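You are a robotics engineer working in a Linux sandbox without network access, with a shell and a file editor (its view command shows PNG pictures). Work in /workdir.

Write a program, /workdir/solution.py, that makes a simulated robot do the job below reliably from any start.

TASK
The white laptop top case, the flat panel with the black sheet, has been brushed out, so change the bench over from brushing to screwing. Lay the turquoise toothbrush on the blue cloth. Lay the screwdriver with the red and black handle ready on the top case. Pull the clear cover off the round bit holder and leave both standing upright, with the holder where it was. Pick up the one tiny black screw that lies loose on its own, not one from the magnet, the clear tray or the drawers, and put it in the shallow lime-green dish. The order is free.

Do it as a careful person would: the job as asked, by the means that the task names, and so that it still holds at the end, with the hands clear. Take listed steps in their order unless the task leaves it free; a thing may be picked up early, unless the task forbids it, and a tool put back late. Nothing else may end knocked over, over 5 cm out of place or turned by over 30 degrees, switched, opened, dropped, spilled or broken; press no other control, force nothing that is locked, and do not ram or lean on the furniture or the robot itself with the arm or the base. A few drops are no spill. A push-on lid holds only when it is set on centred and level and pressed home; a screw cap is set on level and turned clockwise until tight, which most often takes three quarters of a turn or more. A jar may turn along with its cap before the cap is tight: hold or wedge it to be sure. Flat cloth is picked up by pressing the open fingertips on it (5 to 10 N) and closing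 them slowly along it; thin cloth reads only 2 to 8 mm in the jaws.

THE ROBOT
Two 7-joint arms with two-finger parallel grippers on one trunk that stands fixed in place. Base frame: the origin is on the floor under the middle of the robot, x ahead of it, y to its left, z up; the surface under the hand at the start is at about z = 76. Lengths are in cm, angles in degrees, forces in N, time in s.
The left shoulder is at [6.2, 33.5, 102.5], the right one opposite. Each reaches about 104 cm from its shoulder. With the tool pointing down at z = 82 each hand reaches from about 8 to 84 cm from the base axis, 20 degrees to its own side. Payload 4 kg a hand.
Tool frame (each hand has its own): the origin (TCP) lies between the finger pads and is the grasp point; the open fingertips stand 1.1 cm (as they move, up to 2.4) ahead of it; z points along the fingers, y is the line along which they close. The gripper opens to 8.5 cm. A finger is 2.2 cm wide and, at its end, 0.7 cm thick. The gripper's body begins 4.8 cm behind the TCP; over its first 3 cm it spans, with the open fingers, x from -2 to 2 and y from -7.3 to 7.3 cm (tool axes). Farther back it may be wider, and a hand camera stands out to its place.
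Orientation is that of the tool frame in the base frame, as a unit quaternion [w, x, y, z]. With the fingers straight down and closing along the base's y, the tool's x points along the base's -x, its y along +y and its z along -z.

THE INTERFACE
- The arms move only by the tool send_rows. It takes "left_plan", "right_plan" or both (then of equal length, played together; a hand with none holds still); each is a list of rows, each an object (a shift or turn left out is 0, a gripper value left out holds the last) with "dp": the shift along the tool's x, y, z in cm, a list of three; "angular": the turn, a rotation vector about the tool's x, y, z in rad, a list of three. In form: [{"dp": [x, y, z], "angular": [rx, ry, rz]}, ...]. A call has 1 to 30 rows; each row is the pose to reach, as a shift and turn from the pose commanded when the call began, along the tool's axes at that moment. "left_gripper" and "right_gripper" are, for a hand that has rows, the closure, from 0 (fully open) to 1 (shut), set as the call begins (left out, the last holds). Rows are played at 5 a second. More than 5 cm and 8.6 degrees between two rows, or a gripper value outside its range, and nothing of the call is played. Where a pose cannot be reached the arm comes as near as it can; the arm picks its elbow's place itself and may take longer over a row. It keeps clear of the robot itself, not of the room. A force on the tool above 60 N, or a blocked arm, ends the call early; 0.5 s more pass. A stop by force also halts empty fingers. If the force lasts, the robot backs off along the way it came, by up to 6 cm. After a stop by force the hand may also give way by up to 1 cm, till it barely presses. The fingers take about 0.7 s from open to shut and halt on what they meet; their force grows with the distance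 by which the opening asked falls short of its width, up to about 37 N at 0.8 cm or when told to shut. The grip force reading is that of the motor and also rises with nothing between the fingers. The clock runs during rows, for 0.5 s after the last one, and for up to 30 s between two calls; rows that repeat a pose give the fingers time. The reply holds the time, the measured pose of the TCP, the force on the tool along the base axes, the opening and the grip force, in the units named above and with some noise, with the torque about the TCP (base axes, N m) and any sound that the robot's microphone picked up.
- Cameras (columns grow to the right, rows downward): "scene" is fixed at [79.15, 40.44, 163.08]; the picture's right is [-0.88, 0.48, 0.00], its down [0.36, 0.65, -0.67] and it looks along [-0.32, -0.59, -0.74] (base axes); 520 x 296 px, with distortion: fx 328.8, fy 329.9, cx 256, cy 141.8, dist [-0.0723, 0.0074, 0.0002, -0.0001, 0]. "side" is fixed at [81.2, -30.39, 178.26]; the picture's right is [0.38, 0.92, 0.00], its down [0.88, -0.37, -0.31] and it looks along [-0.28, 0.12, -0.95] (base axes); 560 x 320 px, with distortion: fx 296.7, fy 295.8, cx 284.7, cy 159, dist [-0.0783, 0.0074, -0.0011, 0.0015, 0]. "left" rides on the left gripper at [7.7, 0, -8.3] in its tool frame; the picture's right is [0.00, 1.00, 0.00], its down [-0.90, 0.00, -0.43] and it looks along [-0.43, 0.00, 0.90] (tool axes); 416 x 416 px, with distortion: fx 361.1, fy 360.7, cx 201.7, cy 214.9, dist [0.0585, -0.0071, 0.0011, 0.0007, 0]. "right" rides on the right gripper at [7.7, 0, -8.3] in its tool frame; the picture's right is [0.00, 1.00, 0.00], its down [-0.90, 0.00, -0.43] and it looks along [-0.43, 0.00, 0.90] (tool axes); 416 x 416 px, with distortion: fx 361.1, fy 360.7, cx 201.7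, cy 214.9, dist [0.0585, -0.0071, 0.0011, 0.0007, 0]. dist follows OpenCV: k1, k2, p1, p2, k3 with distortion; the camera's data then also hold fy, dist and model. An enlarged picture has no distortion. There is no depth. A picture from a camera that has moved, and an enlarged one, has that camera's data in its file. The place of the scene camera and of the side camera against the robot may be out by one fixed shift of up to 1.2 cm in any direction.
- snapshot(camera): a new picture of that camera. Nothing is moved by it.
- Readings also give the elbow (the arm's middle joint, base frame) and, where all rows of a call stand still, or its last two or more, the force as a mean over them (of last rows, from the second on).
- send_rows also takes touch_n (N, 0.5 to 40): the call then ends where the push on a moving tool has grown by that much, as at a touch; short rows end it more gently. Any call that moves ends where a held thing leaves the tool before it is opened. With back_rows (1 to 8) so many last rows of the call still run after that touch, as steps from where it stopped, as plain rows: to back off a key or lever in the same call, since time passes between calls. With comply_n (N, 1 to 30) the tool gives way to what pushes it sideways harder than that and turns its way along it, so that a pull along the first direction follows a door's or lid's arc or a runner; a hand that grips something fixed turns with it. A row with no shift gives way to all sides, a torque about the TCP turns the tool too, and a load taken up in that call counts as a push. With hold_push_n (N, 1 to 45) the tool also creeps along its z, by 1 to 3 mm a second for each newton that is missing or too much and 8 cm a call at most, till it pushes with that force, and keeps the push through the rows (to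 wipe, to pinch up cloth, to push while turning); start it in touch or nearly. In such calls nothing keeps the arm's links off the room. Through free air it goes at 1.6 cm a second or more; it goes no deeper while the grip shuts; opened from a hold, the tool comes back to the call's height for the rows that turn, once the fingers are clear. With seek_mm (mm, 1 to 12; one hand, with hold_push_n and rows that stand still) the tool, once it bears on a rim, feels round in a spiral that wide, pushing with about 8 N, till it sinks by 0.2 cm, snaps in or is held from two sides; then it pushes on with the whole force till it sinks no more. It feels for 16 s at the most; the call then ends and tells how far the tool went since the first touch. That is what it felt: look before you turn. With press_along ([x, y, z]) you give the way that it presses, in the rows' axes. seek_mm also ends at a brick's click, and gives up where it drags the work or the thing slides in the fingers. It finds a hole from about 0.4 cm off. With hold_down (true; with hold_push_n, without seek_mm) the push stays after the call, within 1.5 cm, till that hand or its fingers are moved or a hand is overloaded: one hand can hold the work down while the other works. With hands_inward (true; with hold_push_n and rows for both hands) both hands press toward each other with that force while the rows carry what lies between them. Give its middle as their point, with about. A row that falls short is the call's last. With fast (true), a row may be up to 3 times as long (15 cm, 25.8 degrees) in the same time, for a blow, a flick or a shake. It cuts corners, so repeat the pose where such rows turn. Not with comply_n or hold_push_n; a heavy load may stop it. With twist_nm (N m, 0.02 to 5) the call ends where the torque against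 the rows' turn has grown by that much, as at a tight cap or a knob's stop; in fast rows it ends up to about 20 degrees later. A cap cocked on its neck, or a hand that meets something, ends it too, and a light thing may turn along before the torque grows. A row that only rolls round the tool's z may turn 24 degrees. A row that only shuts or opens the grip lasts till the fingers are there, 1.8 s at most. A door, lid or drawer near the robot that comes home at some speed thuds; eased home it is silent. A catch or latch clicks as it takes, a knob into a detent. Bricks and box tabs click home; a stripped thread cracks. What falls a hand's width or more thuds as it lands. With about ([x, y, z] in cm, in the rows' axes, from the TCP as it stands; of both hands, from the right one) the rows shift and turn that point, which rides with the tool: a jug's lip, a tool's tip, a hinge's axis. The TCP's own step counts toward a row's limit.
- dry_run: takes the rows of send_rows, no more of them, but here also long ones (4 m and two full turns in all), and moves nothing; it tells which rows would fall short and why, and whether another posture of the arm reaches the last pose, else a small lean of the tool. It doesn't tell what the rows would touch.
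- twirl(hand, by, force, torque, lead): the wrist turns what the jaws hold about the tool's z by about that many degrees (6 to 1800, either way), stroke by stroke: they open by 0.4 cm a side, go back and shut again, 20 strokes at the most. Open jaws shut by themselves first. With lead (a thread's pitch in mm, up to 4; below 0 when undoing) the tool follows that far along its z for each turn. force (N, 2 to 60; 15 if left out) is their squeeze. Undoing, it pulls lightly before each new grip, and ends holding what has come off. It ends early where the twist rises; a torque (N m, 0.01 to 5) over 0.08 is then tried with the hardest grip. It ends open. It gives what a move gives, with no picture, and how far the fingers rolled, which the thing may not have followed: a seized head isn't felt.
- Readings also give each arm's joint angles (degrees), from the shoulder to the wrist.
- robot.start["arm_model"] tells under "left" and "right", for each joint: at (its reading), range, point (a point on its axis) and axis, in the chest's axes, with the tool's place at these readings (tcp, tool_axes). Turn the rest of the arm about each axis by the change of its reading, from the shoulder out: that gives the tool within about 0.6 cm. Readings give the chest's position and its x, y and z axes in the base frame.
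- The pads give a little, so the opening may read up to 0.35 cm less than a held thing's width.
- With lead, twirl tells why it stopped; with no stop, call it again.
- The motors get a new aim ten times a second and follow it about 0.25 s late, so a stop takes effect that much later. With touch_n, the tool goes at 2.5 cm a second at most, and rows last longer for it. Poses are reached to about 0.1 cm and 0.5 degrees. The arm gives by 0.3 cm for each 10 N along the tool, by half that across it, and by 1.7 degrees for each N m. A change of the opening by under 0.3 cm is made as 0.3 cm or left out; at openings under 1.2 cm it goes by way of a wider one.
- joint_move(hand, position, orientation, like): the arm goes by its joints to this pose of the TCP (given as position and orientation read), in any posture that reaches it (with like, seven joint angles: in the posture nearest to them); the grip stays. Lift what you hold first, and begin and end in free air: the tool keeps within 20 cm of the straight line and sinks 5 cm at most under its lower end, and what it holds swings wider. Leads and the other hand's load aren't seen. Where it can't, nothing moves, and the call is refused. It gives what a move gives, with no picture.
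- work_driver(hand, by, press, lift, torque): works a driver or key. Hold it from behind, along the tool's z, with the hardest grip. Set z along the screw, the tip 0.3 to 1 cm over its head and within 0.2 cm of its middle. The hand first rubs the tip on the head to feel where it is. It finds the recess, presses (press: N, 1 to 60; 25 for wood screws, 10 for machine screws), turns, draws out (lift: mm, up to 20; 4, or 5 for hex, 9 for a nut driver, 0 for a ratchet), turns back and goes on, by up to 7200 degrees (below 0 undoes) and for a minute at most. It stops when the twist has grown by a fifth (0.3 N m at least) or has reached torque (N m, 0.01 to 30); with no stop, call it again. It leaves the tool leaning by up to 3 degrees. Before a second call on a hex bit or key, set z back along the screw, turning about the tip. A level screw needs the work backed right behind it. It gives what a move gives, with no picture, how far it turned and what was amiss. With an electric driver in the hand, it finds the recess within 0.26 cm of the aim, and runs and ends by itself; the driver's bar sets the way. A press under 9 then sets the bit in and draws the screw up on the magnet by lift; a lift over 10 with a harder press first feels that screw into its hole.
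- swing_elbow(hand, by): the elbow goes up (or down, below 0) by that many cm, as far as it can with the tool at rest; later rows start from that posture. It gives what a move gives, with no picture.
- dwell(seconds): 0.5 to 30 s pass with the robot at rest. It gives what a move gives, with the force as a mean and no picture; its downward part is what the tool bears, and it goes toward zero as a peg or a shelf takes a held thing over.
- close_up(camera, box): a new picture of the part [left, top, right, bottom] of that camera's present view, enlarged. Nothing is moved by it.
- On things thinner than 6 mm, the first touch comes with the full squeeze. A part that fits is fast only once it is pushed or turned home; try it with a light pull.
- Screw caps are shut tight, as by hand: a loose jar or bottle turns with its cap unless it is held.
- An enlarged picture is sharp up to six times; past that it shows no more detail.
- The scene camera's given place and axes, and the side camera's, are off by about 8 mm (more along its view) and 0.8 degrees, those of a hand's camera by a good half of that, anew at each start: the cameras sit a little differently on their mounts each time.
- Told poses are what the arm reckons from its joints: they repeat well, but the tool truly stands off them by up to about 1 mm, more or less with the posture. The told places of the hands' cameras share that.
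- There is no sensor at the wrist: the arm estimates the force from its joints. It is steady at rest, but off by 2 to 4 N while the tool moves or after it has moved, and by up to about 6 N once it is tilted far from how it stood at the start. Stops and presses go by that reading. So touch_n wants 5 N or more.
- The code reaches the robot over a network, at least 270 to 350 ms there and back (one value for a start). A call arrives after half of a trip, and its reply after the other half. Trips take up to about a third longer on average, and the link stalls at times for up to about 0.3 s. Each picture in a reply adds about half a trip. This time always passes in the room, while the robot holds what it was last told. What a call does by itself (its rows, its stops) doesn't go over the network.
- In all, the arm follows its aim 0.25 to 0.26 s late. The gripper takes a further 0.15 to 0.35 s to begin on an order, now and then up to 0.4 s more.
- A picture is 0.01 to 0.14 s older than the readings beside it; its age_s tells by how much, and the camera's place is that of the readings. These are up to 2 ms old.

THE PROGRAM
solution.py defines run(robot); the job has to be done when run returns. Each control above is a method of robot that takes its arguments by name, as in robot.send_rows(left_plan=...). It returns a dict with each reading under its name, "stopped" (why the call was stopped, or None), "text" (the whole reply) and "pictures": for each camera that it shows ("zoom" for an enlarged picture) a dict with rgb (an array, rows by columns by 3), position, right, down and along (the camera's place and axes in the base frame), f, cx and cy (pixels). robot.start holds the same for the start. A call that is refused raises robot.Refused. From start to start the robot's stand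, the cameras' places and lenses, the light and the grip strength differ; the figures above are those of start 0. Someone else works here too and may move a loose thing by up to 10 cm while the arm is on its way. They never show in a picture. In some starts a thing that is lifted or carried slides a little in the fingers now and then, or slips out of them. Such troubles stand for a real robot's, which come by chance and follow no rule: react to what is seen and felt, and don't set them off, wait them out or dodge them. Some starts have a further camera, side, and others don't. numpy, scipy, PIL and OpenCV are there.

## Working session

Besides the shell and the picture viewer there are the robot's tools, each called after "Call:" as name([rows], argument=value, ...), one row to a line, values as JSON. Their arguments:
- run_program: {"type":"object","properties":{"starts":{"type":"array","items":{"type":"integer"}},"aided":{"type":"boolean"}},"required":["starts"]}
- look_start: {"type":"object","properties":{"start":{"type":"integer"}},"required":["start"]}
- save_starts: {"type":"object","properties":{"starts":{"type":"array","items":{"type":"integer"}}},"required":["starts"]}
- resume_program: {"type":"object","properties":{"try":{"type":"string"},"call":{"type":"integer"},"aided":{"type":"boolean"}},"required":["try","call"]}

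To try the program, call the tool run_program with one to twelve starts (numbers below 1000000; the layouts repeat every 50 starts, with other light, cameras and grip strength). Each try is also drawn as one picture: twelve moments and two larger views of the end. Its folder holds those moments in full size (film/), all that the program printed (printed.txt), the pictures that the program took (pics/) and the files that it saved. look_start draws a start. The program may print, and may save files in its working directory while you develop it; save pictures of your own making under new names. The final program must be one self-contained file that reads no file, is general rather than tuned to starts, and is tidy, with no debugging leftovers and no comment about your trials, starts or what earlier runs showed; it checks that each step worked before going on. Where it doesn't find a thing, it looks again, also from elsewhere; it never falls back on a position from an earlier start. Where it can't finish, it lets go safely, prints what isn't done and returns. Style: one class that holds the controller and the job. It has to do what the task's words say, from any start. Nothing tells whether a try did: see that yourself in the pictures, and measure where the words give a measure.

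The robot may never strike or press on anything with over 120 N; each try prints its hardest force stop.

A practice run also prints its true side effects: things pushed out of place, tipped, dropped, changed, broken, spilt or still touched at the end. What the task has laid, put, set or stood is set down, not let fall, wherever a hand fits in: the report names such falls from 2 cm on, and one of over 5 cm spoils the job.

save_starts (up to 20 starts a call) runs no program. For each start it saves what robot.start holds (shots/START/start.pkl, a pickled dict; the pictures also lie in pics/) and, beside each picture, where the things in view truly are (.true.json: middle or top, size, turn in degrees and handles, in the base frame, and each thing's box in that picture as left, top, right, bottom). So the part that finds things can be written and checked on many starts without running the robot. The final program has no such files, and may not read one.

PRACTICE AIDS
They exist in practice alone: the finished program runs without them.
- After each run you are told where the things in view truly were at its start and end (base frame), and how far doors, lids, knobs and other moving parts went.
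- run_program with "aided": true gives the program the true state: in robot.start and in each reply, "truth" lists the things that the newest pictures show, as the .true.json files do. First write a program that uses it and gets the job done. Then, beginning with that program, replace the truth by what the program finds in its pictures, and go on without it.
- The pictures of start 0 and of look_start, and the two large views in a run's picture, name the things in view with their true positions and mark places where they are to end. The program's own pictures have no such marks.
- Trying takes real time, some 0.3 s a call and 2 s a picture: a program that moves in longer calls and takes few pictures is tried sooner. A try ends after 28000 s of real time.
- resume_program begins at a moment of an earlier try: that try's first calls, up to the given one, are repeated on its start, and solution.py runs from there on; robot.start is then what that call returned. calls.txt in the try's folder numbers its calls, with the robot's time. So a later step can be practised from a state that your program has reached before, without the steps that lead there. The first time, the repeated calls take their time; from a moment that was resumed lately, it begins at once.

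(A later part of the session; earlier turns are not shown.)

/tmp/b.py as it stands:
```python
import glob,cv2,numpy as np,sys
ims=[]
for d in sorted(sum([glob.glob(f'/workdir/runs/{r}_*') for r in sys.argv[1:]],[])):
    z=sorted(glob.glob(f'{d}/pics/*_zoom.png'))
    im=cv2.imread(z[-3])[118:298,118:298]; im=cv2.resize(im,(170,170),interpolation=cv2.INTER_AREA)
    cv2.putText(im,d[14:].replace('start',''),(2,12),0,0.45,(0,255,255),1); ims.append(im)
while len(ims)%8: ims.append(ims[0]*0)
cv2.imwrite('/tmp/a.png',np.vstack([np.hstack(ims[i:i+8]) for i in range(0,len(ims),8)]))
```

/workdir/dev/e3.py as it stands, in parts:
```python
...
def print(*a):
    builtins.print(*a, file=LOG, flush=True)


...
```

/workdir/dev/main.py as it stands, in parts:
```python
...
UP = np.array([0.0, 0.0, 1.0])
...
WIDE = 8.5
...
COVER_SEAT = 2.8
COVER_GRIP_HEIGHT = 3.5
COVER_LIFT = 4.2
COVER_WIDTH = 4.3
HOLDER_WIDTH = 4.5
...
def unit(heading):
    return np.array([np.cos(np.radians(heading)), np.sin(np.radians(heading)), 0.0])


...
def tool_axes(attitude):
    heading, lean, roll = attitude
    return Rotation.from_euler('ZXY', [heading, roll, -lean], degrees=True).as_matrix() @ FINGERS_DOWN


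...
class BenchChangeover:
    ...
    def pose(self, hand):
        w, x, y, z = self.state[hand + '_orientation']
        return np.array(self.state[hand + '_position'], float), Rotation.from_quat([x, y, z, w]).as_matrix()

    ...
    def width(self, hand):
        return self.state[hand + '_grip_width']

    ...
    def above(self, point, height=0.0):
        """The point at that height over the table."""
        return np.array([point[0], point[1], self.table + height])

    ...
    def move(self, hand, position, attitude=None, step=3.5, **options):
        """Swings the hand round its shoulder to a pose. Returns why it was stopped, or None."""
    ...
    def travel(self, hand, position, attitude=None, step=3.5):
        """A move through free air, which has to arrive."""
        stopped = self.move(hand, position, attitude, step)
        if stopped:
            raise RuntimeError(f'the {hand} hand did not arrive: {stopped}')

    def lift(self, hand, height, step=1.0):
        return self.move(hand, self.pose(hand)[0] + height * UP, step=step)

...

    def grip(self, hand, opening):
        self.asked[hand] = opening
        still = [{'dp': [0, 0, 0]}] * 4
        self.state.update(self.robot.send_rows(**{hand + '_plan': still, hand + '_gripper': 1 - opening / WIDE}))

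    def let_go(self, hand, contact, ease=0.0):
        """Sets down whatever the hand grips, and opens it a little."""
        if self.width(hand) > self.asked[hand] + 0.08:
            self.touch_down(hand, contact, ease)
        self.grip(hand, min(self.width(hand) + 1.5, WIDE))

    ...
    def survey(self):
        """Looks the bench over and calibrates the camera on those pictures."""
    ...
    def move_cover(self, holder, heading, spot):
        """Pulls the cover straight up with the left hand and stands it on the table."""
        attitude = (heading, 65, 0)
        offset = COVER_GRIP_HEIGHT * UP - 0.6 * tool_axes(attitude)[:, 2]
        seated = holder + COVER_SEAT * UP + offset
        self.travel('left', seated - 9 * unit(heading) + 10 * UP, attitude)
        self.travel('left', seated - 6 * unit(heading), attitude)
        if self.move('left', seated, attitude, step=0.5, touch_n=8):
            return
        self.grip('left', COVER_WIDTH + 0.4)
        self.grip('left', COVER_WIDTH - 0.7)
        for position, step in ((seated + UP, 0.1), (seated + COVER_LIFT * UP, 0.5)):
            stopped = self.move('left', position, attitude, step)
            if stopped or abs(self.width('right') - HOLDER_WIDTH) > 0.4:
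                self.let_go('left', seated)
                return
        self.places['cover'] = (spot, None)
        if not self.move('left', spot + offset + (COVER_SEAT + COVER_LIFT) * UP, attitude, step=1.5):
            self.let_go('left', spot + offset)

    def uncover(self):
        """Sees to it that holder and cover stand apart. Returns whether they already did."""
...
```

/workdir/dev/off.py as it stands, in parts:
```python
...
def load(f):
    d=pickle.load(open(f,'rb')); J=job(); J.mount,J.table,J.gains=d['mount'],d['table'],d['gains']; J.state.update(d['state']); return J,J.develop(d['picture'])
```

View /tmp/a.png

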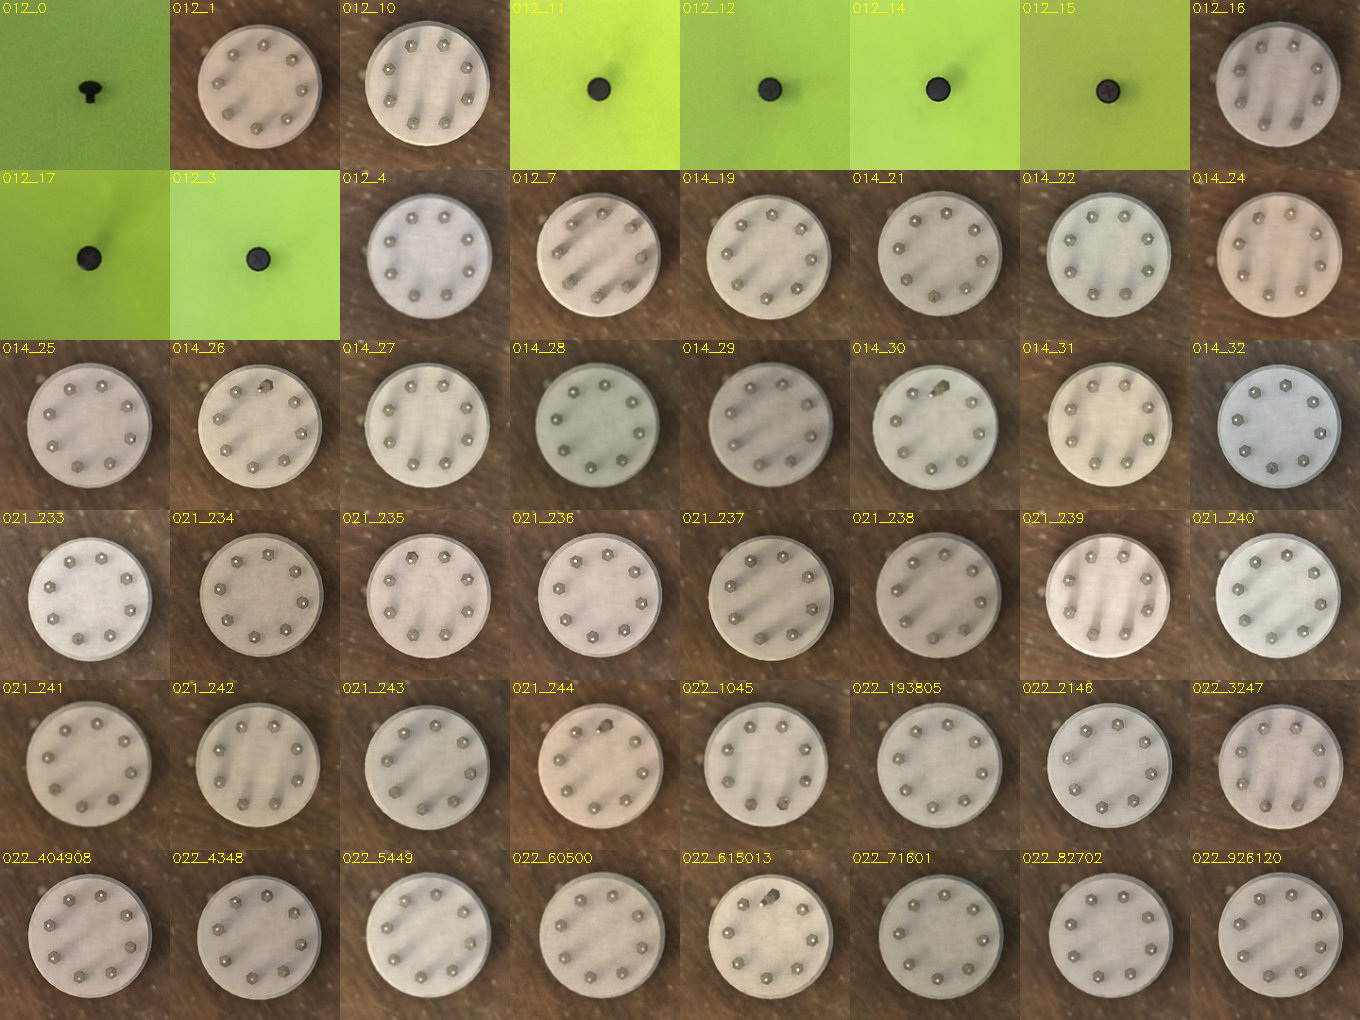

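```bash
cd /workdir; for s in 30 26 19 21; do echo == $s; awk '/hold_holder/{f=1} f&&/move_cover/{exit} f' runs/014_start$s/log.txt | sed -E 's/j \[.*\] t/t/; s/\([-0-9.]+ 65 0\)//' | cut -c1-210; done; echo; for d in runs/014_*; do echo -n "${d#runs/014_} "; grep -E "grip \(left 3.60\)" $d/log.txt | sed -E 's/j \[.*//; s/.*None//' | tr '\n' ' '; grep -B6 -E "^#[0-9]+ hold_holder" $d/log.txt | grep "grip (right 0)" | sed -E 's/j \[.*//; s/.*None//'; done
```

```text
== 30
#155 hold_holder ([ 45.69 -45.17  75.88] -63.37)  -> True 
#157 move (left [ 41.41 -36.64  92.43]  3.50)  -> None at [ 41.57 -36.59  92.61] F [-0.2, 0.3, 1.1] w 8.53 t 299.4
#158 move (left [ 42.75 -39.32  82.43]  3.50)  -> None at [ 42.55 -39.37  82.4 ] F [-0.4, 1.4, 0.6] w 8.53 t 301.1
#159 move (left [ 45.44 -44.68  82.43] ) {'step': 0.5, 'touch_n': 8} -> None at [ 45.35 -44.59  82.34] F [-3.1, 3.8, 1.2] w 8.53 t 304.5
   HEARD pop
#160 grip (left 4.70)  -> None at [ 45.46 -44.61  82.33] F [0.9, 2.1, -0.4] w 4.75 t 306.8
#161 grip (left 3.60)  -> None at [ 45.61 -44.6   82.35] F [2.3, 1.7, 0.3] w 4.32 t 309.0
#163 move (left [ 45.44 -44.68  83.43]  0.10)  -> None at [ 45.54 -44.58  83.49] F [3.1, 3.9, -1.4] w 4.32 t 313.6
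#165 move (left [ 45.44 -44.68  86.63]  0.50)  -> None at [ 45.53 -44.69  86.57] F [-1.5, 0.9, 0.3] w 4.29 t 316.9
#166 move (left [ 38.18 -39.9   86.63] ) {'step': 1.5} -> None at [ 38.11 -39.86  86.7 ] F [0.0, 0.5, 1.0] w 4.29 t 318.9
#167 move (left [ 38.18 -39.9   81.23]) {'step': 0.5, 'touch_n': 6} -> None at [ 38.18 -39.89  81.21] F [0.4, 1.1, 1.0] w 4.29 t 322.0
#168 move (left [ 38.18 -39.9   78.63]) {'step': 0.1, 'touch_n': 5} -> stopped in row 21 (left hand): the force on the tool changed by as much as was asked; the  at [ 38.21 -39.91  79.68] F [0.3, 1.8, 2.6] w 4.
#169 grip (left 5.79)  -> None at [ 38.21 -39.92  79.69] F [0.2, 1.9, 1.5] w 5.81 t 329.1
== 26
#135 hold_holder ([ 46.13 -45.06  75.93] -63.10)  -> True 
#137 move (left [ 41.82 -36.55  92.49]  3.50)  -> None at [ 41.78 -36.54  92.5 ] F [-3.7, 2.7, 0.5] w 8.53 t 267.5
#138 move (left [ 43.17 -39.23  82.49]  3.50)  -> None at [ 43.02 -39.31  82.61] F [-2.8, -0.8, -0.9] w 8.53 t 268.9
#139 move (left [ 45.89 -44.58  82.49] ) {'step': 0.5, 'touch_n': 8} -> None at [ 45.92 -44.53  82.39] F [-3.2, 0.1, 0.5] w 8.53 t 272.2
#140 grip (left 4.70)  -> None at [ 45.93 -44.51  82.37] F [-2.9, 0.9, -1.8] w 4.75 t 274.5
#141 grip (left 3.60)  -> None at [ 46.03 -44.42  82.4 ] F [-1.6, 2.3, -1.0] w 4.32 t 276.8
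   HEARD pop
#142 move (left [ 45.89 -44.58  83.49]  0.10)  -> None at [ 45.96 -44.49  83.35] F [0.4, 3.6, -2.3] w 4.32 t 280.0
#144 move (left [ 45.89 -44.58  86.69]  0.50)  -> None at [ 45.9  -44.61  86.71] F [-3.4, 1.9, -0.9] w 4.32 t 283.4
#145 move (left [ 38.6  -39.83  86.69] ) {'step': 1.5} -> None at [ 38.64 -39.77  86.66] F [-1.5, 1.8, 0.4] w 4.29 t 285.5
#146 move (left [ 38.6  -39.83  81.29]) {'step': 0.5, 'touch_n': 6} -> None at [ 38.57 -39.77  81.24] F [-3.0, 0.8, -0.2] w 4.29 t 288.6
#147 move (left [ 38.6  -39.83  78.69]) {'step': 0.1, 'touch_n': 5} -> stopped in row 18 (left hand): the force on the tool changed by as much as was asked; the  at [ 38.65 -39.88  79.87] F [-3.0, 2.3, 1.2] w 4
#148 grip (left 5.79)  -> None at [ 38.66 -39.88  79.87] F [-3.1, 2.7, 0.5] w 5.81 t 295.2
== 19
#157 hold_holder ([ 50.96 -49.91  75.97] -61.81)  -> True 
#159 move (left [ 46.45 -41.49  92.53]  3.50)  -> None at [ 46.43 -41.53  92.65] F [-0.4, 3.0, 3.7] w 8.51 t 297.9
#160 move (left [ 47.87 -44.14  82.53]  3.50)  -> None at [ 47.87 -44.15  82.53] F [-0.9, 2.7, 3.7] w 8.51 t 299.6
#161 move (left [ 50.71 -49.43  82.53] ) {'step': 0.5, 'touch_n': 8} -> None at [ 50.67 -49.43  82.47] F [1.3, 3.7, 3.8] w 8.51 t 303.6
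#162 grip (left 4.70)  -> None at [ 50.63 -49.46  82.43] F [0.2, 2.4, 3.5] w 4.73 t 305.7
#163 grip (left 3.60)  -> None at [ 50.64 -49.45  82.44] F [0.3, 2.7, 3.6] w 4.31 t 307.8
   HEARD pop
#164 move (left [ 50.71 -49.43  83.53]  0.10)  -> None at [ 50.73 -49.45  83.53] F [-0.4, 2.9, 3.3] w 4.31 t 310.8
#165 move (left [ 50.71 -49.43  86.73]  0.50)  -> None at [ 50.71 -49.41  86.77] F [-0.3, 2.3, 2.5] w 4.31 t 313.1
#166 move (left [ 43.31 -44.84  86.73] ) {'step': 1.5} -> None at [ 43.4  -44.83  86.77] F [-0.6, 2.4, 2.7] w 4.31 t 315.1
#167 move (left [ 43.31 -44.84  81.33]) {'step': 0.5, 'touch_n': 6} -> None at [ 43.22 -44.84  81.23] F [-0.8, 1.4, 2.5] w 4.31 t 318.2
#168 move (left [ 43.31 -44.84  78.73]) {'step': 0.1, 'touch_n': 5} -> stopped in row 21 (left hand): the force on the tool changed by as much as was asked; the  at [ 43.33 -44.86  79.63] F [-0.4, 1.7, 4.3] w 4
#169 grip (left 5.81)  -> None at [ 43.33 -44.86  79.64] F [-0.3, 1.9, 3.6] w 5.85 t 325.3
== 21
#139 hold_holder ([ 45.99 -44.82  75.91] -63.13)  -> True 
#141 move (left [ 41.68 -36.31  92.46]  3.50)  -> None at [ 41.65 -36.32  92.48] F [1.3, -0.3, -0.2] w 8.53 t 262.9
#142 move (left [ 43.03 -38.99  82.46]  3.50)  -> None at [ 43.03 -39.04  82.56] F [-0.3, -1.5, 0.2] w 8.53 t 264.4
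#143 move (left [ 45.75 -44.34  82.46] ) {'step': 0.5, 'touch_n': 8} -> None at [ 45.7  -44.3   82.44] F [1.0, 0.0, 1.6] w 8.53 t 267.6
#144 grip (left 4.70)  -> None at [ 45.7  -44.31  82.44] F [0.9, -1.5, 0.0] w 4.71 t 269.8
#145 grip (left 3.60)  -> None at [ 45.65 -44.28  82.45] F [-0.7, -2.1, 0.2] w 4.37 t 271.8
   HEARD pop
#146 move (left [ 45.75 -44.34  83.46]  0.10)  -> None at [ 45.78 -44.39  83.38] F [-2.5, -0.2, -2.3] w 4.37 t 274.8
#147 move (left [ 45.75 -44.34  86.66]  0.50)  -> None at [ 45.75 -44.26  86.73] F [2.0, -1.7, -2.1] w 4.37 t 277.1
#148 move (left [ 38.46 -39.58  86.66] ) {'step': 1.5} -> None at [ 38.56 -39.63  86.67] F [-0.4, -0.9, -1.1] w 4.37 t 279.1
#149 move (left [ 38.46 -39.58  81.26]) {'step': 0.5, 'touch_n': 6} -> None at [ 38.38 -39.59  81.18] F [1.5, -0.7, 0.6] w 4.37 t 282.1
#150 move (left [ 38.46 -39.58  78.66]) {'step': 0.1, 'touch_n': 5} -> stopped in row 22 (left hand): the force on the tool changed by as much as was asked; the  at [ 38.45 -39.58  79.62] F [0.3, -1.8, 1.1] w 4
#151 grip (left 5.87)  -> None at [ 38.45 -39.58  79.62] F [0.1, -1.9, 0.1] w 5.92 t 289.4

start19  at [ 50.64 -49.45  82.44] F [0.3, 2.7, 3.6] w 4.31   at [ 50.47 -50.9   78.15] F [-2.1, 0.3, -3.5] w 4.45 
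start21  at [ 45.65 -44.28  82.45] F [-0.7, -2.1, 0.2] w 4.37   at [ 45.46 -45.79  78.2 ] F [1.3, -1.6, 3.1] w 4.43 
start22  at [ 55.76 -44.53  82.49] F [-2.7, 1.7, -3.1] w 4.31   at [ 55.65 -46.04  78.2 ] F [1.6, 0.3, -3.3] w 4.49 
start24  at [ 50.9  -49.68  82.44] F [2.0, 3.1, 3.1] w 4.32   at [ 50.64 -51.25  78.13] F [-1.5, 2.7, -0.8] w 4.44 
start25  at [ 50.8  -39.5   82.46] F [-0.9, 1.0, 0.9] w 4.32   at [ 50.58 -41.08  78.18] F [-0.5, -1.2, 1.8] w 4.48 
start26  at [ 46.03 -44.42  82.4 ] F [-1.6, 2.3, -1.0] w 4.32   at [ 45.63 -46.1   78.14] F [-0.6, -1.0, -2.0] w 4.43 
start27  at [ 55.72 -44.49  82.55] F [-0.7, 0.0, 0.6] w 4.32   at [ 55.55 -46.07  78.09] F [1.5, 0.4, -0.3] w 4.48 
start28  at [ 50.69 -44.65  82.53] F [-1.3, 2.5, 1.6] w 4.32   at [ 50.41 -46.23  78.15] F [1.0, -0.4, -3.2] w 4.44 
start29  at [ 50.71 -39.38  82.51] F [-6.7, 4.1, 0.1] w 4.32   at [ 50.59 -40.86  78.23] F [-0.7, -4.6, 0.0] w 4.44 
start30  at [ 45.61 -44.6   82.35] F [2.3, 1.7, 0.3] w 4.32   at [ 45.13 -46.2   78.09] F [0.3, 2.0, -0.8] w 4.43 
start31  at [ 55.54 -44.38  82.6 ] F [-2.5, -0.8, 2.0] w 4.32   at [ 55.49 -45.95  78.16] F [-1.3, -3.5, 4.5] w 4.45 
start32  at [ 50.73 -44.71  82.59] F [-0.2, 0.8, 1.0] w 4.32   at [ 50.45 -46.18  78.18] F [2.4, -1.1, -2.1] w 4.43 
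```

```bash
cd /workdir/dev; cp main.py main_022.py; cat > x5.py <<'E'


class X(BenchChangeover):
    def tell(self, what):
        p = self.pose('left')[0] - self.ref
        print(what, 'side %.2f along %.2f z %.2f' % (p @ self.y, p @ self.x, p[2]), np.round(self.attitude('left'), 1), 'Fy %.1f' % (np.array(self.state['left_ft_force']) @ self.y), 'R %.2f' % ((self.pose('right')[0] - self.rref) @ self.y), 'w', self.width('left'), self.state.get('heard') or '')
        self.state['heard'] = None

    def move_cover(self, holder, heading, spot):
        attitude = (heading, 65, 0)
        self.x, self.y = unit(heading), unit(heading + 90)
        true = np.array([t for t in self.robot.start['truth'] if t['name'] == 'bit holder'][0]['middle'])
        err = 0.45 if true[0] < 48 or true[1] < -48 else -0.45
        offset = COVER_GRIP_HEIGHT * UP - 0.6 * tool_axes(attitude)[:, 2]
        self.ref, self.rref = self.above(true) + COVER_SEAT * UP + offset, self.pose('right')[0]
        print('estimate side %.2f' % ((holder - true) @ self.y), 'err', err)
        seated = self.ref + err * self.y
        self.travel('left', seated - 9 * unit(heading) + 10 * UP, attitude)
        self.travel('left', seated - 6 * unit(heading), attitude)
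        self.move('left', seated, attitude, step=0.5, touch_n=8)
        self.tell('at')
        for opening in COVER_WIDTH + np.array([1.4, 1.05, 0.7, 0.35, 0.0, -0.7]):
            self.asked['left'] = opening
            self.state.update(self.robot.send_rows(left_plan=[{'dp': [0, 0, 0]}] * 8, left_gripper=1 - opening / WIDE, comply_n=1.5))
            self.tell('grip')
        self.lift('left', 1, 0.1); self.tell('lift')
        self.lift('left', COVER_LIFT - 1, 0.5); self.tell('lift')
        self.places['cover'] = (spot, None)
        if not self.move('left', spot + offset + (COVER_SEAT + COVER_LIFT) * UP, step=1.5):
            self.let_go('left', spot + offset)

    def run(self):
        self.survey()
        print(self.uncover())


def run(robot):
    X(robot).run()
E
cat main.py x5.py > ../solution.py; python3 -c "
import json,glob;print([t for t in json.load(open(glob.glob('/workdir/shots/1/pics/*scene.true.json')[0])) if 'holder' in str(t)][:1])" | cut -c1-300
```

```text
[]
```

Call:
run_program(starts=[30,2], aided=true)

```text
start 30: the program crashed; ended at 78 s after 37 calls; force stops 0; side effects: bit set is still touched; picture: runs/023_start30/film.png
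truly, at the start (base frame, cm): old toothbrush middle [71.0, -24.3, 77.3], turned 37.0 degrees; microfibre cloth middle [52.3, 8.8, 76.3], its own corners [[43.4, 17.0, 76.3], [44.1, 0.4, 76.3], [60.7, 0.8, 76.3], [60.1, 17.4, 76.3]], 100% lying open; red precision screwdriver middle [62.1, -7.0, 76.8], turned -90.0 degrees; laptop top case middle [83.3, -17.1, 76.8], turned -93.0 degrees; bit holder middle [46.0, -45.0, 78.3], turned -90.0 degrees; green parts dish middle [50.0, -27.0, 76.9], turned -90.0 degrees; clear bit cover middle [46.0, -45.0, 82.9], turned -90.0 degrees; touchpad bracket middle [69.8, -4.8, 76.2], turned -94.0 degrees; antistatic wrap middle [92.2, 8.1, 99.3], its own corners [[87.0, 17.0, 100.5], [83.3, 3.7, 96.1], [97.2, 1.9, 93.3], [100.8, 14.3, 99.5]], 70% lying open; top tower drawer middle [91.5, 11.5, 96.7], slid to 0.0 (shut 0.0, open 9.5); screw tray middle [76.3, 16.0, 77.6], turned -109.0 degrees; vibration motor middle [78.6, 11.4, 76.7], turned -177.0 degrees; fourth tower drawer middle [91.5, 11.3, 92.0], slid to 0.0 (shut 0.0, open 9.5); memory module middle [91.5, 12.0, 91.5], turned -85.0 degrees; memory module middle [89.0, 12.0, 86.8], turned -93.0 degrees; steel fixing tab middle [79.9, 10.0, 76.5], turned -30.0 degrees
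truly, at the end (base frame, cm): old toothbrush middle [71.0, -24.3, 77.3], turned 37.0 degrees; microfibre cloth middle [52.3, 8.8, 76.3], its own corners [[43.4, 17.0, 76.3], [44.1, 0.4, 76.3], [60.7, 0.8, 76.3], [60.1, 17.4, 76.3]], 100% lying open; red precision screwdriver middle [62.1, -7.0, 76.8], turned -90.0 degrees; laptop top case middle [83.3, -17.1, 76.8], turned -93.0 degrees; bit holder middle [46.0, -45.0, 78.3], turned -90.0 degrees; green parts dish middle [50.0, -27.0, 76.9], turned -90.0 degrees; driver bit middle [45.0, -46.0, 80.9], turned -90.0 degrees; driver bit middle [46.0, -46.4, 80.9], turned -90.0 degrees; driver bit middle [44.6, -45.0, 80.9], turned -90.0 degrees; driver bit middle [47.0, -46.0, 80.9], turned -90.0 degrees; driver bit middle [45.0, -44.0, 80.9], turned -90.0 degrees; driver bit middle [47.4, -45.0, 80.9], turned -90.0 degrees; driver bit middle [46.0, -43.6, 80.9], turned -90.0 degrees; driver bit middle [47.0, -44.0, 80.9], turned -90.0 degrees; clear bit cover middle [46.0, -45.0, 82.9], turned -90.0 degrees; laptop fan middle [64.9, -49.8, 77.2], turned to -0.0 degrees (shut 0.0, open 360.0)
truly, parts that move: top tower drawer slides from 0 (shut) to 95 (open) mm: 0 at the start, 0 to 0 on the way, 0 at the end; fourth tower drawer slides from 0 (shut) to 95 (open) mm: 0 at the start, 0 to 0 on the way, 0 at the end; laptop fan turns from 0 (shut) to 360 (open) degrees: -0 at the start, -0 to -0 on the way, -0 at the end; laptop lid turns from 0 (shut) to 130 (open) degrees: 108.5 at the start, 108.5 to 108.5 on the way, 108.5 at the end; spray button slides from 0 (shut) to 2 (open) mm: -0 at the start, -0 to -0 on the way, -0 at the end; regulator power button slides from 0 (shut) to 2 (open) mm: -0 at the start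, -0 to -0 on the way, -0 at the end
Traceback (most recent call last):
  File "solution.py", line 807, in run
    X(robot).run()
    ~~~~~~~~~~~~^^
  File "solution.py", line 803, in run
    print(self.uncover())
          ~~~~~~~~~~~~^^
  File "solution.py", line 720, in uncover
    self.move_cover(place, heading, spot)
    ~~~~~~~~~~~~~~~^^^^^^^^^^^^^^^^^^^^^^
  File "solution.py", line 781, in move_cover
    true = np.array([t for t in self.robot.start['truth'] if t['name'] == 'bit holder'][0]['middle'])
                    ~~~~~~~~~~~~~~~~~~~~~~~~~~~~~~~~~~~~~~~~~~~~~~~~~~~~~~~~~~~~~~~~~~~~~~^^^^^^^^^^
KeyError: 'middle'

start 2: the program crashed; ended at 76 s after 37 calls; force stops 0; side effects: bit set is still touched; bit set/cap is still touched; picture: runs/023_start2/film.png
truly, at the start (base frame, cm): old toothbrush middle [76.0, -19.3, 77.3], turned 37.0 degrees; microfibre cloth middle [57.3, 13.8, 76.3], its own corners [[48.4, 22.0, 76.3], [49.1, 5.4, 76.3], [65.7, 5.8, 76.3], [65.1, 22.4, 76.3]], 100% lying open; red precision screwdriver middle [67.1, -2.0, 76.8], turned -90.0 degrees; laptop top case middle [88.3, -12.1, 76.8], turned -93.0 degrees; bit holder middle [51.0, -40.0, 78.3], turned -90.0 degrees; green parts dish middle [55.0, -22.0, 76.9], turned -90.0 degrees; clear bit cover middle [51.0, -40.0, 82.9], turned -90.0 degrees
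truly, at the end (base frame, cm): old toothbrush middle [76.0, -19.3, 77.3], turned 37.0 degrees; microfibre cloth middle [57.3, 13.8, 76.3], its own corners [[48.4, 22.0, 76.3], [49.1, 5.4, 76.3], [65.7, 5.8, 76.3], [65.1, 22.4, 76.3]], 100% lying open; red precision screwdriver middle [67.1, -2.0, 76.8], turned -90.0 degrees; laptop top case middle [88.3, -12.1, 76.8], turned -93.0 degrees; bit holder middle [51.0, -40.0, 78.4], turned -90.0 degrees; green parts dish middle [55.0, -22.0, 76.9], turned -90.0 degrees; driver bit middle [50.0, -41.0, 80.9], turned -90.0 degrees; driver bit middle [51.0, -41.4, 80.9], turned -90.0 degrees; driver bit middle [49.6, -40.0, 80.9], turned -90.0 degrees; driver bit middle [52.0, -41.0, 80.9], turned -90.0 degrees; driver bit middle [50.0, -39.0, 80.9], turned -90.0 degrees; driver bit middle [52.4, -40.0, 80.9], turned -90.0 degrees; driver bit middle [50.9, -38.6, 80.9], turned -90.0 degrees; driver bit middle [51.9, -39.0, 80.9], turned -90.0 degrees; clear bit cover middle [51.0, -40.0, 82.9], turned -90.0 degrees; laptop fan middle [69.9, -44.8, 77.2], turned to -0.0 degrees (shut 0.0, open 360.0)
truly, parts that move: laptop fan turns from 0 (shut) to 360 (open) degrees: -0 at the start, -0 to -0 on the way, -0 at the end; laptop lid turns from 0 (shut) to 130 (open) degrees: 108.5 at the start, 108.5 to 108.5 on the way, 108.5 at the end; spray button slides from 0 (shut) to 2 (open) mm: -0 at the start, -0 to -0 on the way, -0 at the end
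Traceback (most recent call last):
  File "solution.py", line 807, in run
    X(robot).run()
    ~~~~~~~~~~~~^^
  File "solution.py", line 803, in run
    print(self.uncover())
          ~~~~~~~~~~~~^^
  File "solution.py", line 720, in uncover
    self.move_cover(place, heading, spot)
    ~~~~~~~~~~~~~~~^^^^^^^^^^^^^^^^^^^^^^
  File "solution.py", line 781, in move_cover
    true = np.array([t for t in self.robot.start['truth'] if t['name'] == 'bit holder'][0]['middle'])
                    ~~~~~~~~~~~~~~~~~~~~~~~~~~~~~~~~~~~~~~~~~~~~~~~~~~~~~~~~~~~~~~~~~~~~~~^^^^^^^^^^
KeyError: 'middle'
```

```bash
cd /workdir/dev; python3 - <<'E'
s=open('x5.py').read()
import re
s=re.sub(r"        true = .*\n","        true = np.round((holder - [1, 0, 1]) / 5) * 5 + [1, 0, 1]\n",s)
open('x5.py','w').write(s)
E
cat main.py x5.py > ../solution.py
```

```text
(no output)
```

Call:
run_program(starts=[1,2], aided=true)

```text
start 1: the program ran to its end; ended at 170 s after 78 calls; force stops 0; side effects: none; picture: runs/024_start1/film.png
truly, at the start (base frame, cm): old toothbrush middle [76.0, -29.3, 77.3], turned 37.0 degrees; microfibre cloth middle [57.3, 3.8, 76.3], its own corners [[48.4, 12.0, 76.3], [49.1, -4.6, 76.3], [65.7, -4.2, 76.3], [65.1, 12.4, 76.3]], 100% lying open; red precision screwdriver middle [67.1, -12.0, 76.8], turned -90.0 degrees; laptop top case middle [88.3, -22.1, 76.8], turned -93.0 degrees; bit holder middle [51.0, -50.0, 78.3], turned -90.0 degrees; green parts dish middle [55.0, -32.0, 76.9], turned -90.0 degrees; clear bit cover middle [51.0, -50.0, 82.9], turned -90.0 degrees; laptop fan middle [69.9, -54.8, 77.2], turned to -0.0 degrees (shut 0.0, open 360.0)
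truly, at the end (base frame, cm): old toothbrush middle [76.0, -29.3, 77.3], turned 37.0 degrees; microfibre cloth middle [57.3, 3.8, 76.3], its own corners [[48.4, 12.0, 76.3], [49.1, -4.6, 76.3], [65.7, -4.2, 76.3], [65.1, 12.4, 76.3]], 100% lying open; red precision screwdriver middle [67.1, -12.0, 76.8], turned -90.0 degrees; laptop top case middle [88.3, -22.1, 76.8], turned -93.0 degrees; bit holder middle [51.0, -49.9, 78.3], turned -89.0 degrees; green parts dish middle [55.0, -32.0, 76.9], turned -90.0 degrees; clear bit cover middle [43.7, -45.6, 80.1], turned -90.0 degrees; laptop fan middle [69.9, -54.8, 77.2], turned to -0.0 degrees (shut 0.0, open 360.0); opened laptop middle [71.7, -64.3, 76.9], turned -100.0 degrees; hard drive middle [75.4, -58.2, 77.8], turned -78.0 degrees
truly, parts that move: laptop fan turns from 0 (shut) to 360 (open) degrees: -0 at the start, -0 to -0 on the way, -0 at the end; laptop lid turns from 0 (shut) to 130 (open) degrees: 108.5 at the start, 108.5 to 108.5 on the way, 108.5 at the end; top tower drawer slides from 0 (shut) to 95 (open) mm: 0 at the start, 0 to 0 on the way, 0 at the end; fourth tower drawer slides from 0 (shut) to 95 (open) mm: 0 at the start, 0 to 0 on the way, 0 at the end
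estimate side 0.03 err 0.45
at side 0.40 along -0.03 z 0.01 [-62.   65.1  -0.3] Fy -0.4 R 0.08 w 8.52 
grip side 0.36 along -0.01 z 0.05 [-62.1  64.6  -0.5] Fy 0.7 R 0.08 w 5.71 
grip side 0.36 along -0.02 z 0.05 [-62.1  64.6  -0.5] Fy 0.8 R 0.08 w 5.33 
grip side 0.36 along -0.01 z 0.05 [-62.1  64.6  -0.5] Fy 0.6 R 0.08 w 5.04 
grip side 0.15 along -0.17 z 0.03 [-62.   65.1  -0.2] Fy 0.0 R 0.06 w 4.63 
grip side 0.07 along -0.19 z 0.06 [-62.   65.1  -0.3] Fy -1.0 R 0.11 w 4.37 
grip side 0.04 along -0.21 z 0.07 [-62.   65.1  -0.3] Fy -0.5 R 0.10 w 4.32 
lift side 0.08 along -0.23 z 1.04 [-62.   65.1  -0.3] Fy -0.9 R 0.08 w 4.32 pop
lift side 0.11 along -0.23 z 4.20 [-62.   65.1  -0.3] Fy -0.0 R 0.08 w 4.32 
False

start 2: the program ran to its end; ended at 171 s after 78 calls; force stops 0; side effects: none; picture: runs/024_start2/film.png
truly, at the start (base frame, cm): old toothbrush middle [76.0, -19.3, 77.3], turned 37.0 degrees; microfibre cloth middle [57.3, 13.8, 76.3], its own corners [[48.4, 22.0, 76.3], [49.1, 5.4, 76.3], [65.7, 5.8, 76.3], [65.1, 22.4, 76.3]], 100% lying open; red precision screwdriver middle [67.1, -2.0, 76.8], turned -90.0 degrees; laptop top case middle [88.3, -12.1, 76.8], turned -93.0 degrees; bit holder middle [51.0, -40.0, 78.3], turned -90.0 degrees; green parts dish middle [55.0, -22.0, 76.9], turned -90.0 degrees; clear bit cover middle [51.0, -40.0, 82.9], turned -90.0 degrees
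truly, at the end (base frame, cm): old toothbrush middle [76.0, -19.3, 77.3], turned 37.0 degrees; microfibre cloth middle [57.3, 13.8, 76.3], its own corners [[48.4, 22.0, 76.3], [49.1, 5.4, 76.3], [65.7, 5.8, 76.3], [65.1, 22.4, 76.3]], 100% lying open; red precision screwdriver middle [67.1, -2.0, 76.8], turned -90.0 degrees; laptop top case middle [88.3, -12.1, 76.8], turned -93.0 degrees; bit holder middle [51.0, -40.0, 78.3], turned -90.0 degrees; green parts dish middle [55.0, -22.0, 76.9], turned -90.0 degrees; clear bit cover middle [43.3, -35.9, 80.1], turned -90.0 degrees; laptop fan middle [69.9, -44.8, 77.2], turned to -0.0 degrees (shut 0.0, open 360.0); opened laptop middle [71.7, -54.3, 76.9], turned -100.0 degrees; hard drive middle [75.4, -48.2, 77.8], turned -78.0 degrees
truly, parts that move: laptop fan turns from 0 (shut) to 360 (open) degrees: -0 at the start, -0 to -0 on the way, -0 at the end; laptop lid turns from 0 (shut) to 130 (open) degrees: 108.5 at the start, 108.5 to 108.5 on the way, 108.5 at the end; spray button slides from 0 (shut) to 2 (open) mm: -0 at the start, -0 to -0 on the way, -0 at the end
estimate side -0.05 err -0.45
at side -0.46 along -0.03 z -0.06 [-58.7  64.8   0.1] Fy -1.7 R -0.06 w 8.51 
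grip side -0.39 along -0.05 z -0.02 [-59.3  64.7  -0.2] Fy -0.8 R -0.02 w 5.72 
grip side -0.36 along 0.06 z 0.01 [-59.3  64.7  -0.2] Fy -0.5 R -0.04 w 5.33 
grip side -0.35 along 0.06 z 0.01 [-59.3  64.7  -0.2] Fy -0.0 R -0.04 w 5.04 
grip side -0.25 along 0.02 z -0.01 [-59.2  64.7  -0.1] Fy 1.5 R -0.08 w 4.68 
grip side -0.05 along -0.01 z 0.00 [-59.3  64.6  -0.1] Fy 0.6 R -0.04 w 4.28 
grip side 0.05 along 0.01 z 0.04 [-59.2  64.6  -0.1] Fy 0.1 R 0.04 w 4.32 
lift side 0.11 along 0.03 z 1.08 [-59.2  64.8  -0. ] Fy -0.4 R 0.04 w 4.32 pop
lift side 0.12 along 0.02 z 4.27 [-59.3  64.8  -0.2] Fy 0.8 R 0.04 w 4.32 
False
```

```bash
cd /workdir/dev; python3 - <<'E'
s=open('main.py').read()
def rep(a,b):
    global s
    assert s.count(a)==1,a
    s=s.replace(a,b)
rep('''    def grip(self, hand, opening):
        self.asked[hand] = opening
        still = [{'dp': [0, 0, 0]}] * 4
        self.state.update(self.robot.send_rows(**{hand + '_plan': still, hand + '_gripper': 1 - opening / WIDE}))
''','''    def grip(self, hand, opening, rows=4, **options):
        self.asked[hand] = opening
        order = {hand + '_plan': [{'dp': [0, 0, 0]}] * rows, hand + '_gripper': 1 - opening / WIDE}
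        self.state.update(self.robot.send_rows(**order, **options))

    def grip_centred(self, hand, width):
        """Shuts the hand step by step on a thing that cannot shift, giving way till it is centred on it."""
        for play in (1.4, 1.05, 0.7, 0.35, 0.0, -0.7):
            self.grip(hand, width + play, rows=8, comply_n=1.5)
''')
rep('''        self.grip('left', COVER_WIDTH + 0.4)
        self.grip('left', COVER_WIDTH - 0.7)
        for position, step in ((seated + UP, 0.1), (seated + COVER_LIFT * UP, 0.5)):
            stopped = self.move('left', position, attitude, step)
            if stopped or abs(self.width('right') - HOLDER_WIDTH) > 0.4:
                self.let_go('left', seated)
                return
        self.places['cover'] = (spot, None)
        if not self.move('left', spot + offset + (COVER_SEAT + COVER_LIFT) * UP, attitude, step=1.5):
''','''        self.grip_centred('left', COVER_WIDTH)
        if abs(self.width('left') - COVER_WIDTH) > 0.4:
            return
        seated = self.pose('left')[0]
        for height, step in ((1.0, 0.1), (COVER_LIFT - 1.0, 0.5)):
            stopped = self.lift('left', height, step)
            if stopped or abs(self.width('right') - HOLDER_WIDTH) > 0.4:
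                self.let_go('left', seated)
                return
        self.places['cover'] = (spot, None)
        if not self.move('left', spot + offset + (COVER_SEAT + COVER_LIFT) * UP, step=1.5):
''')
rep('COVER_LIFT = 4.2','COVER_LIFT = 4.6')
open('main.py','w').write(s)
E
awk 'length>120' main.py; python3 -c "import main"; cp main.py ../solution.py; python3 /tmp/b.py 024
```

```text
(no output)
```

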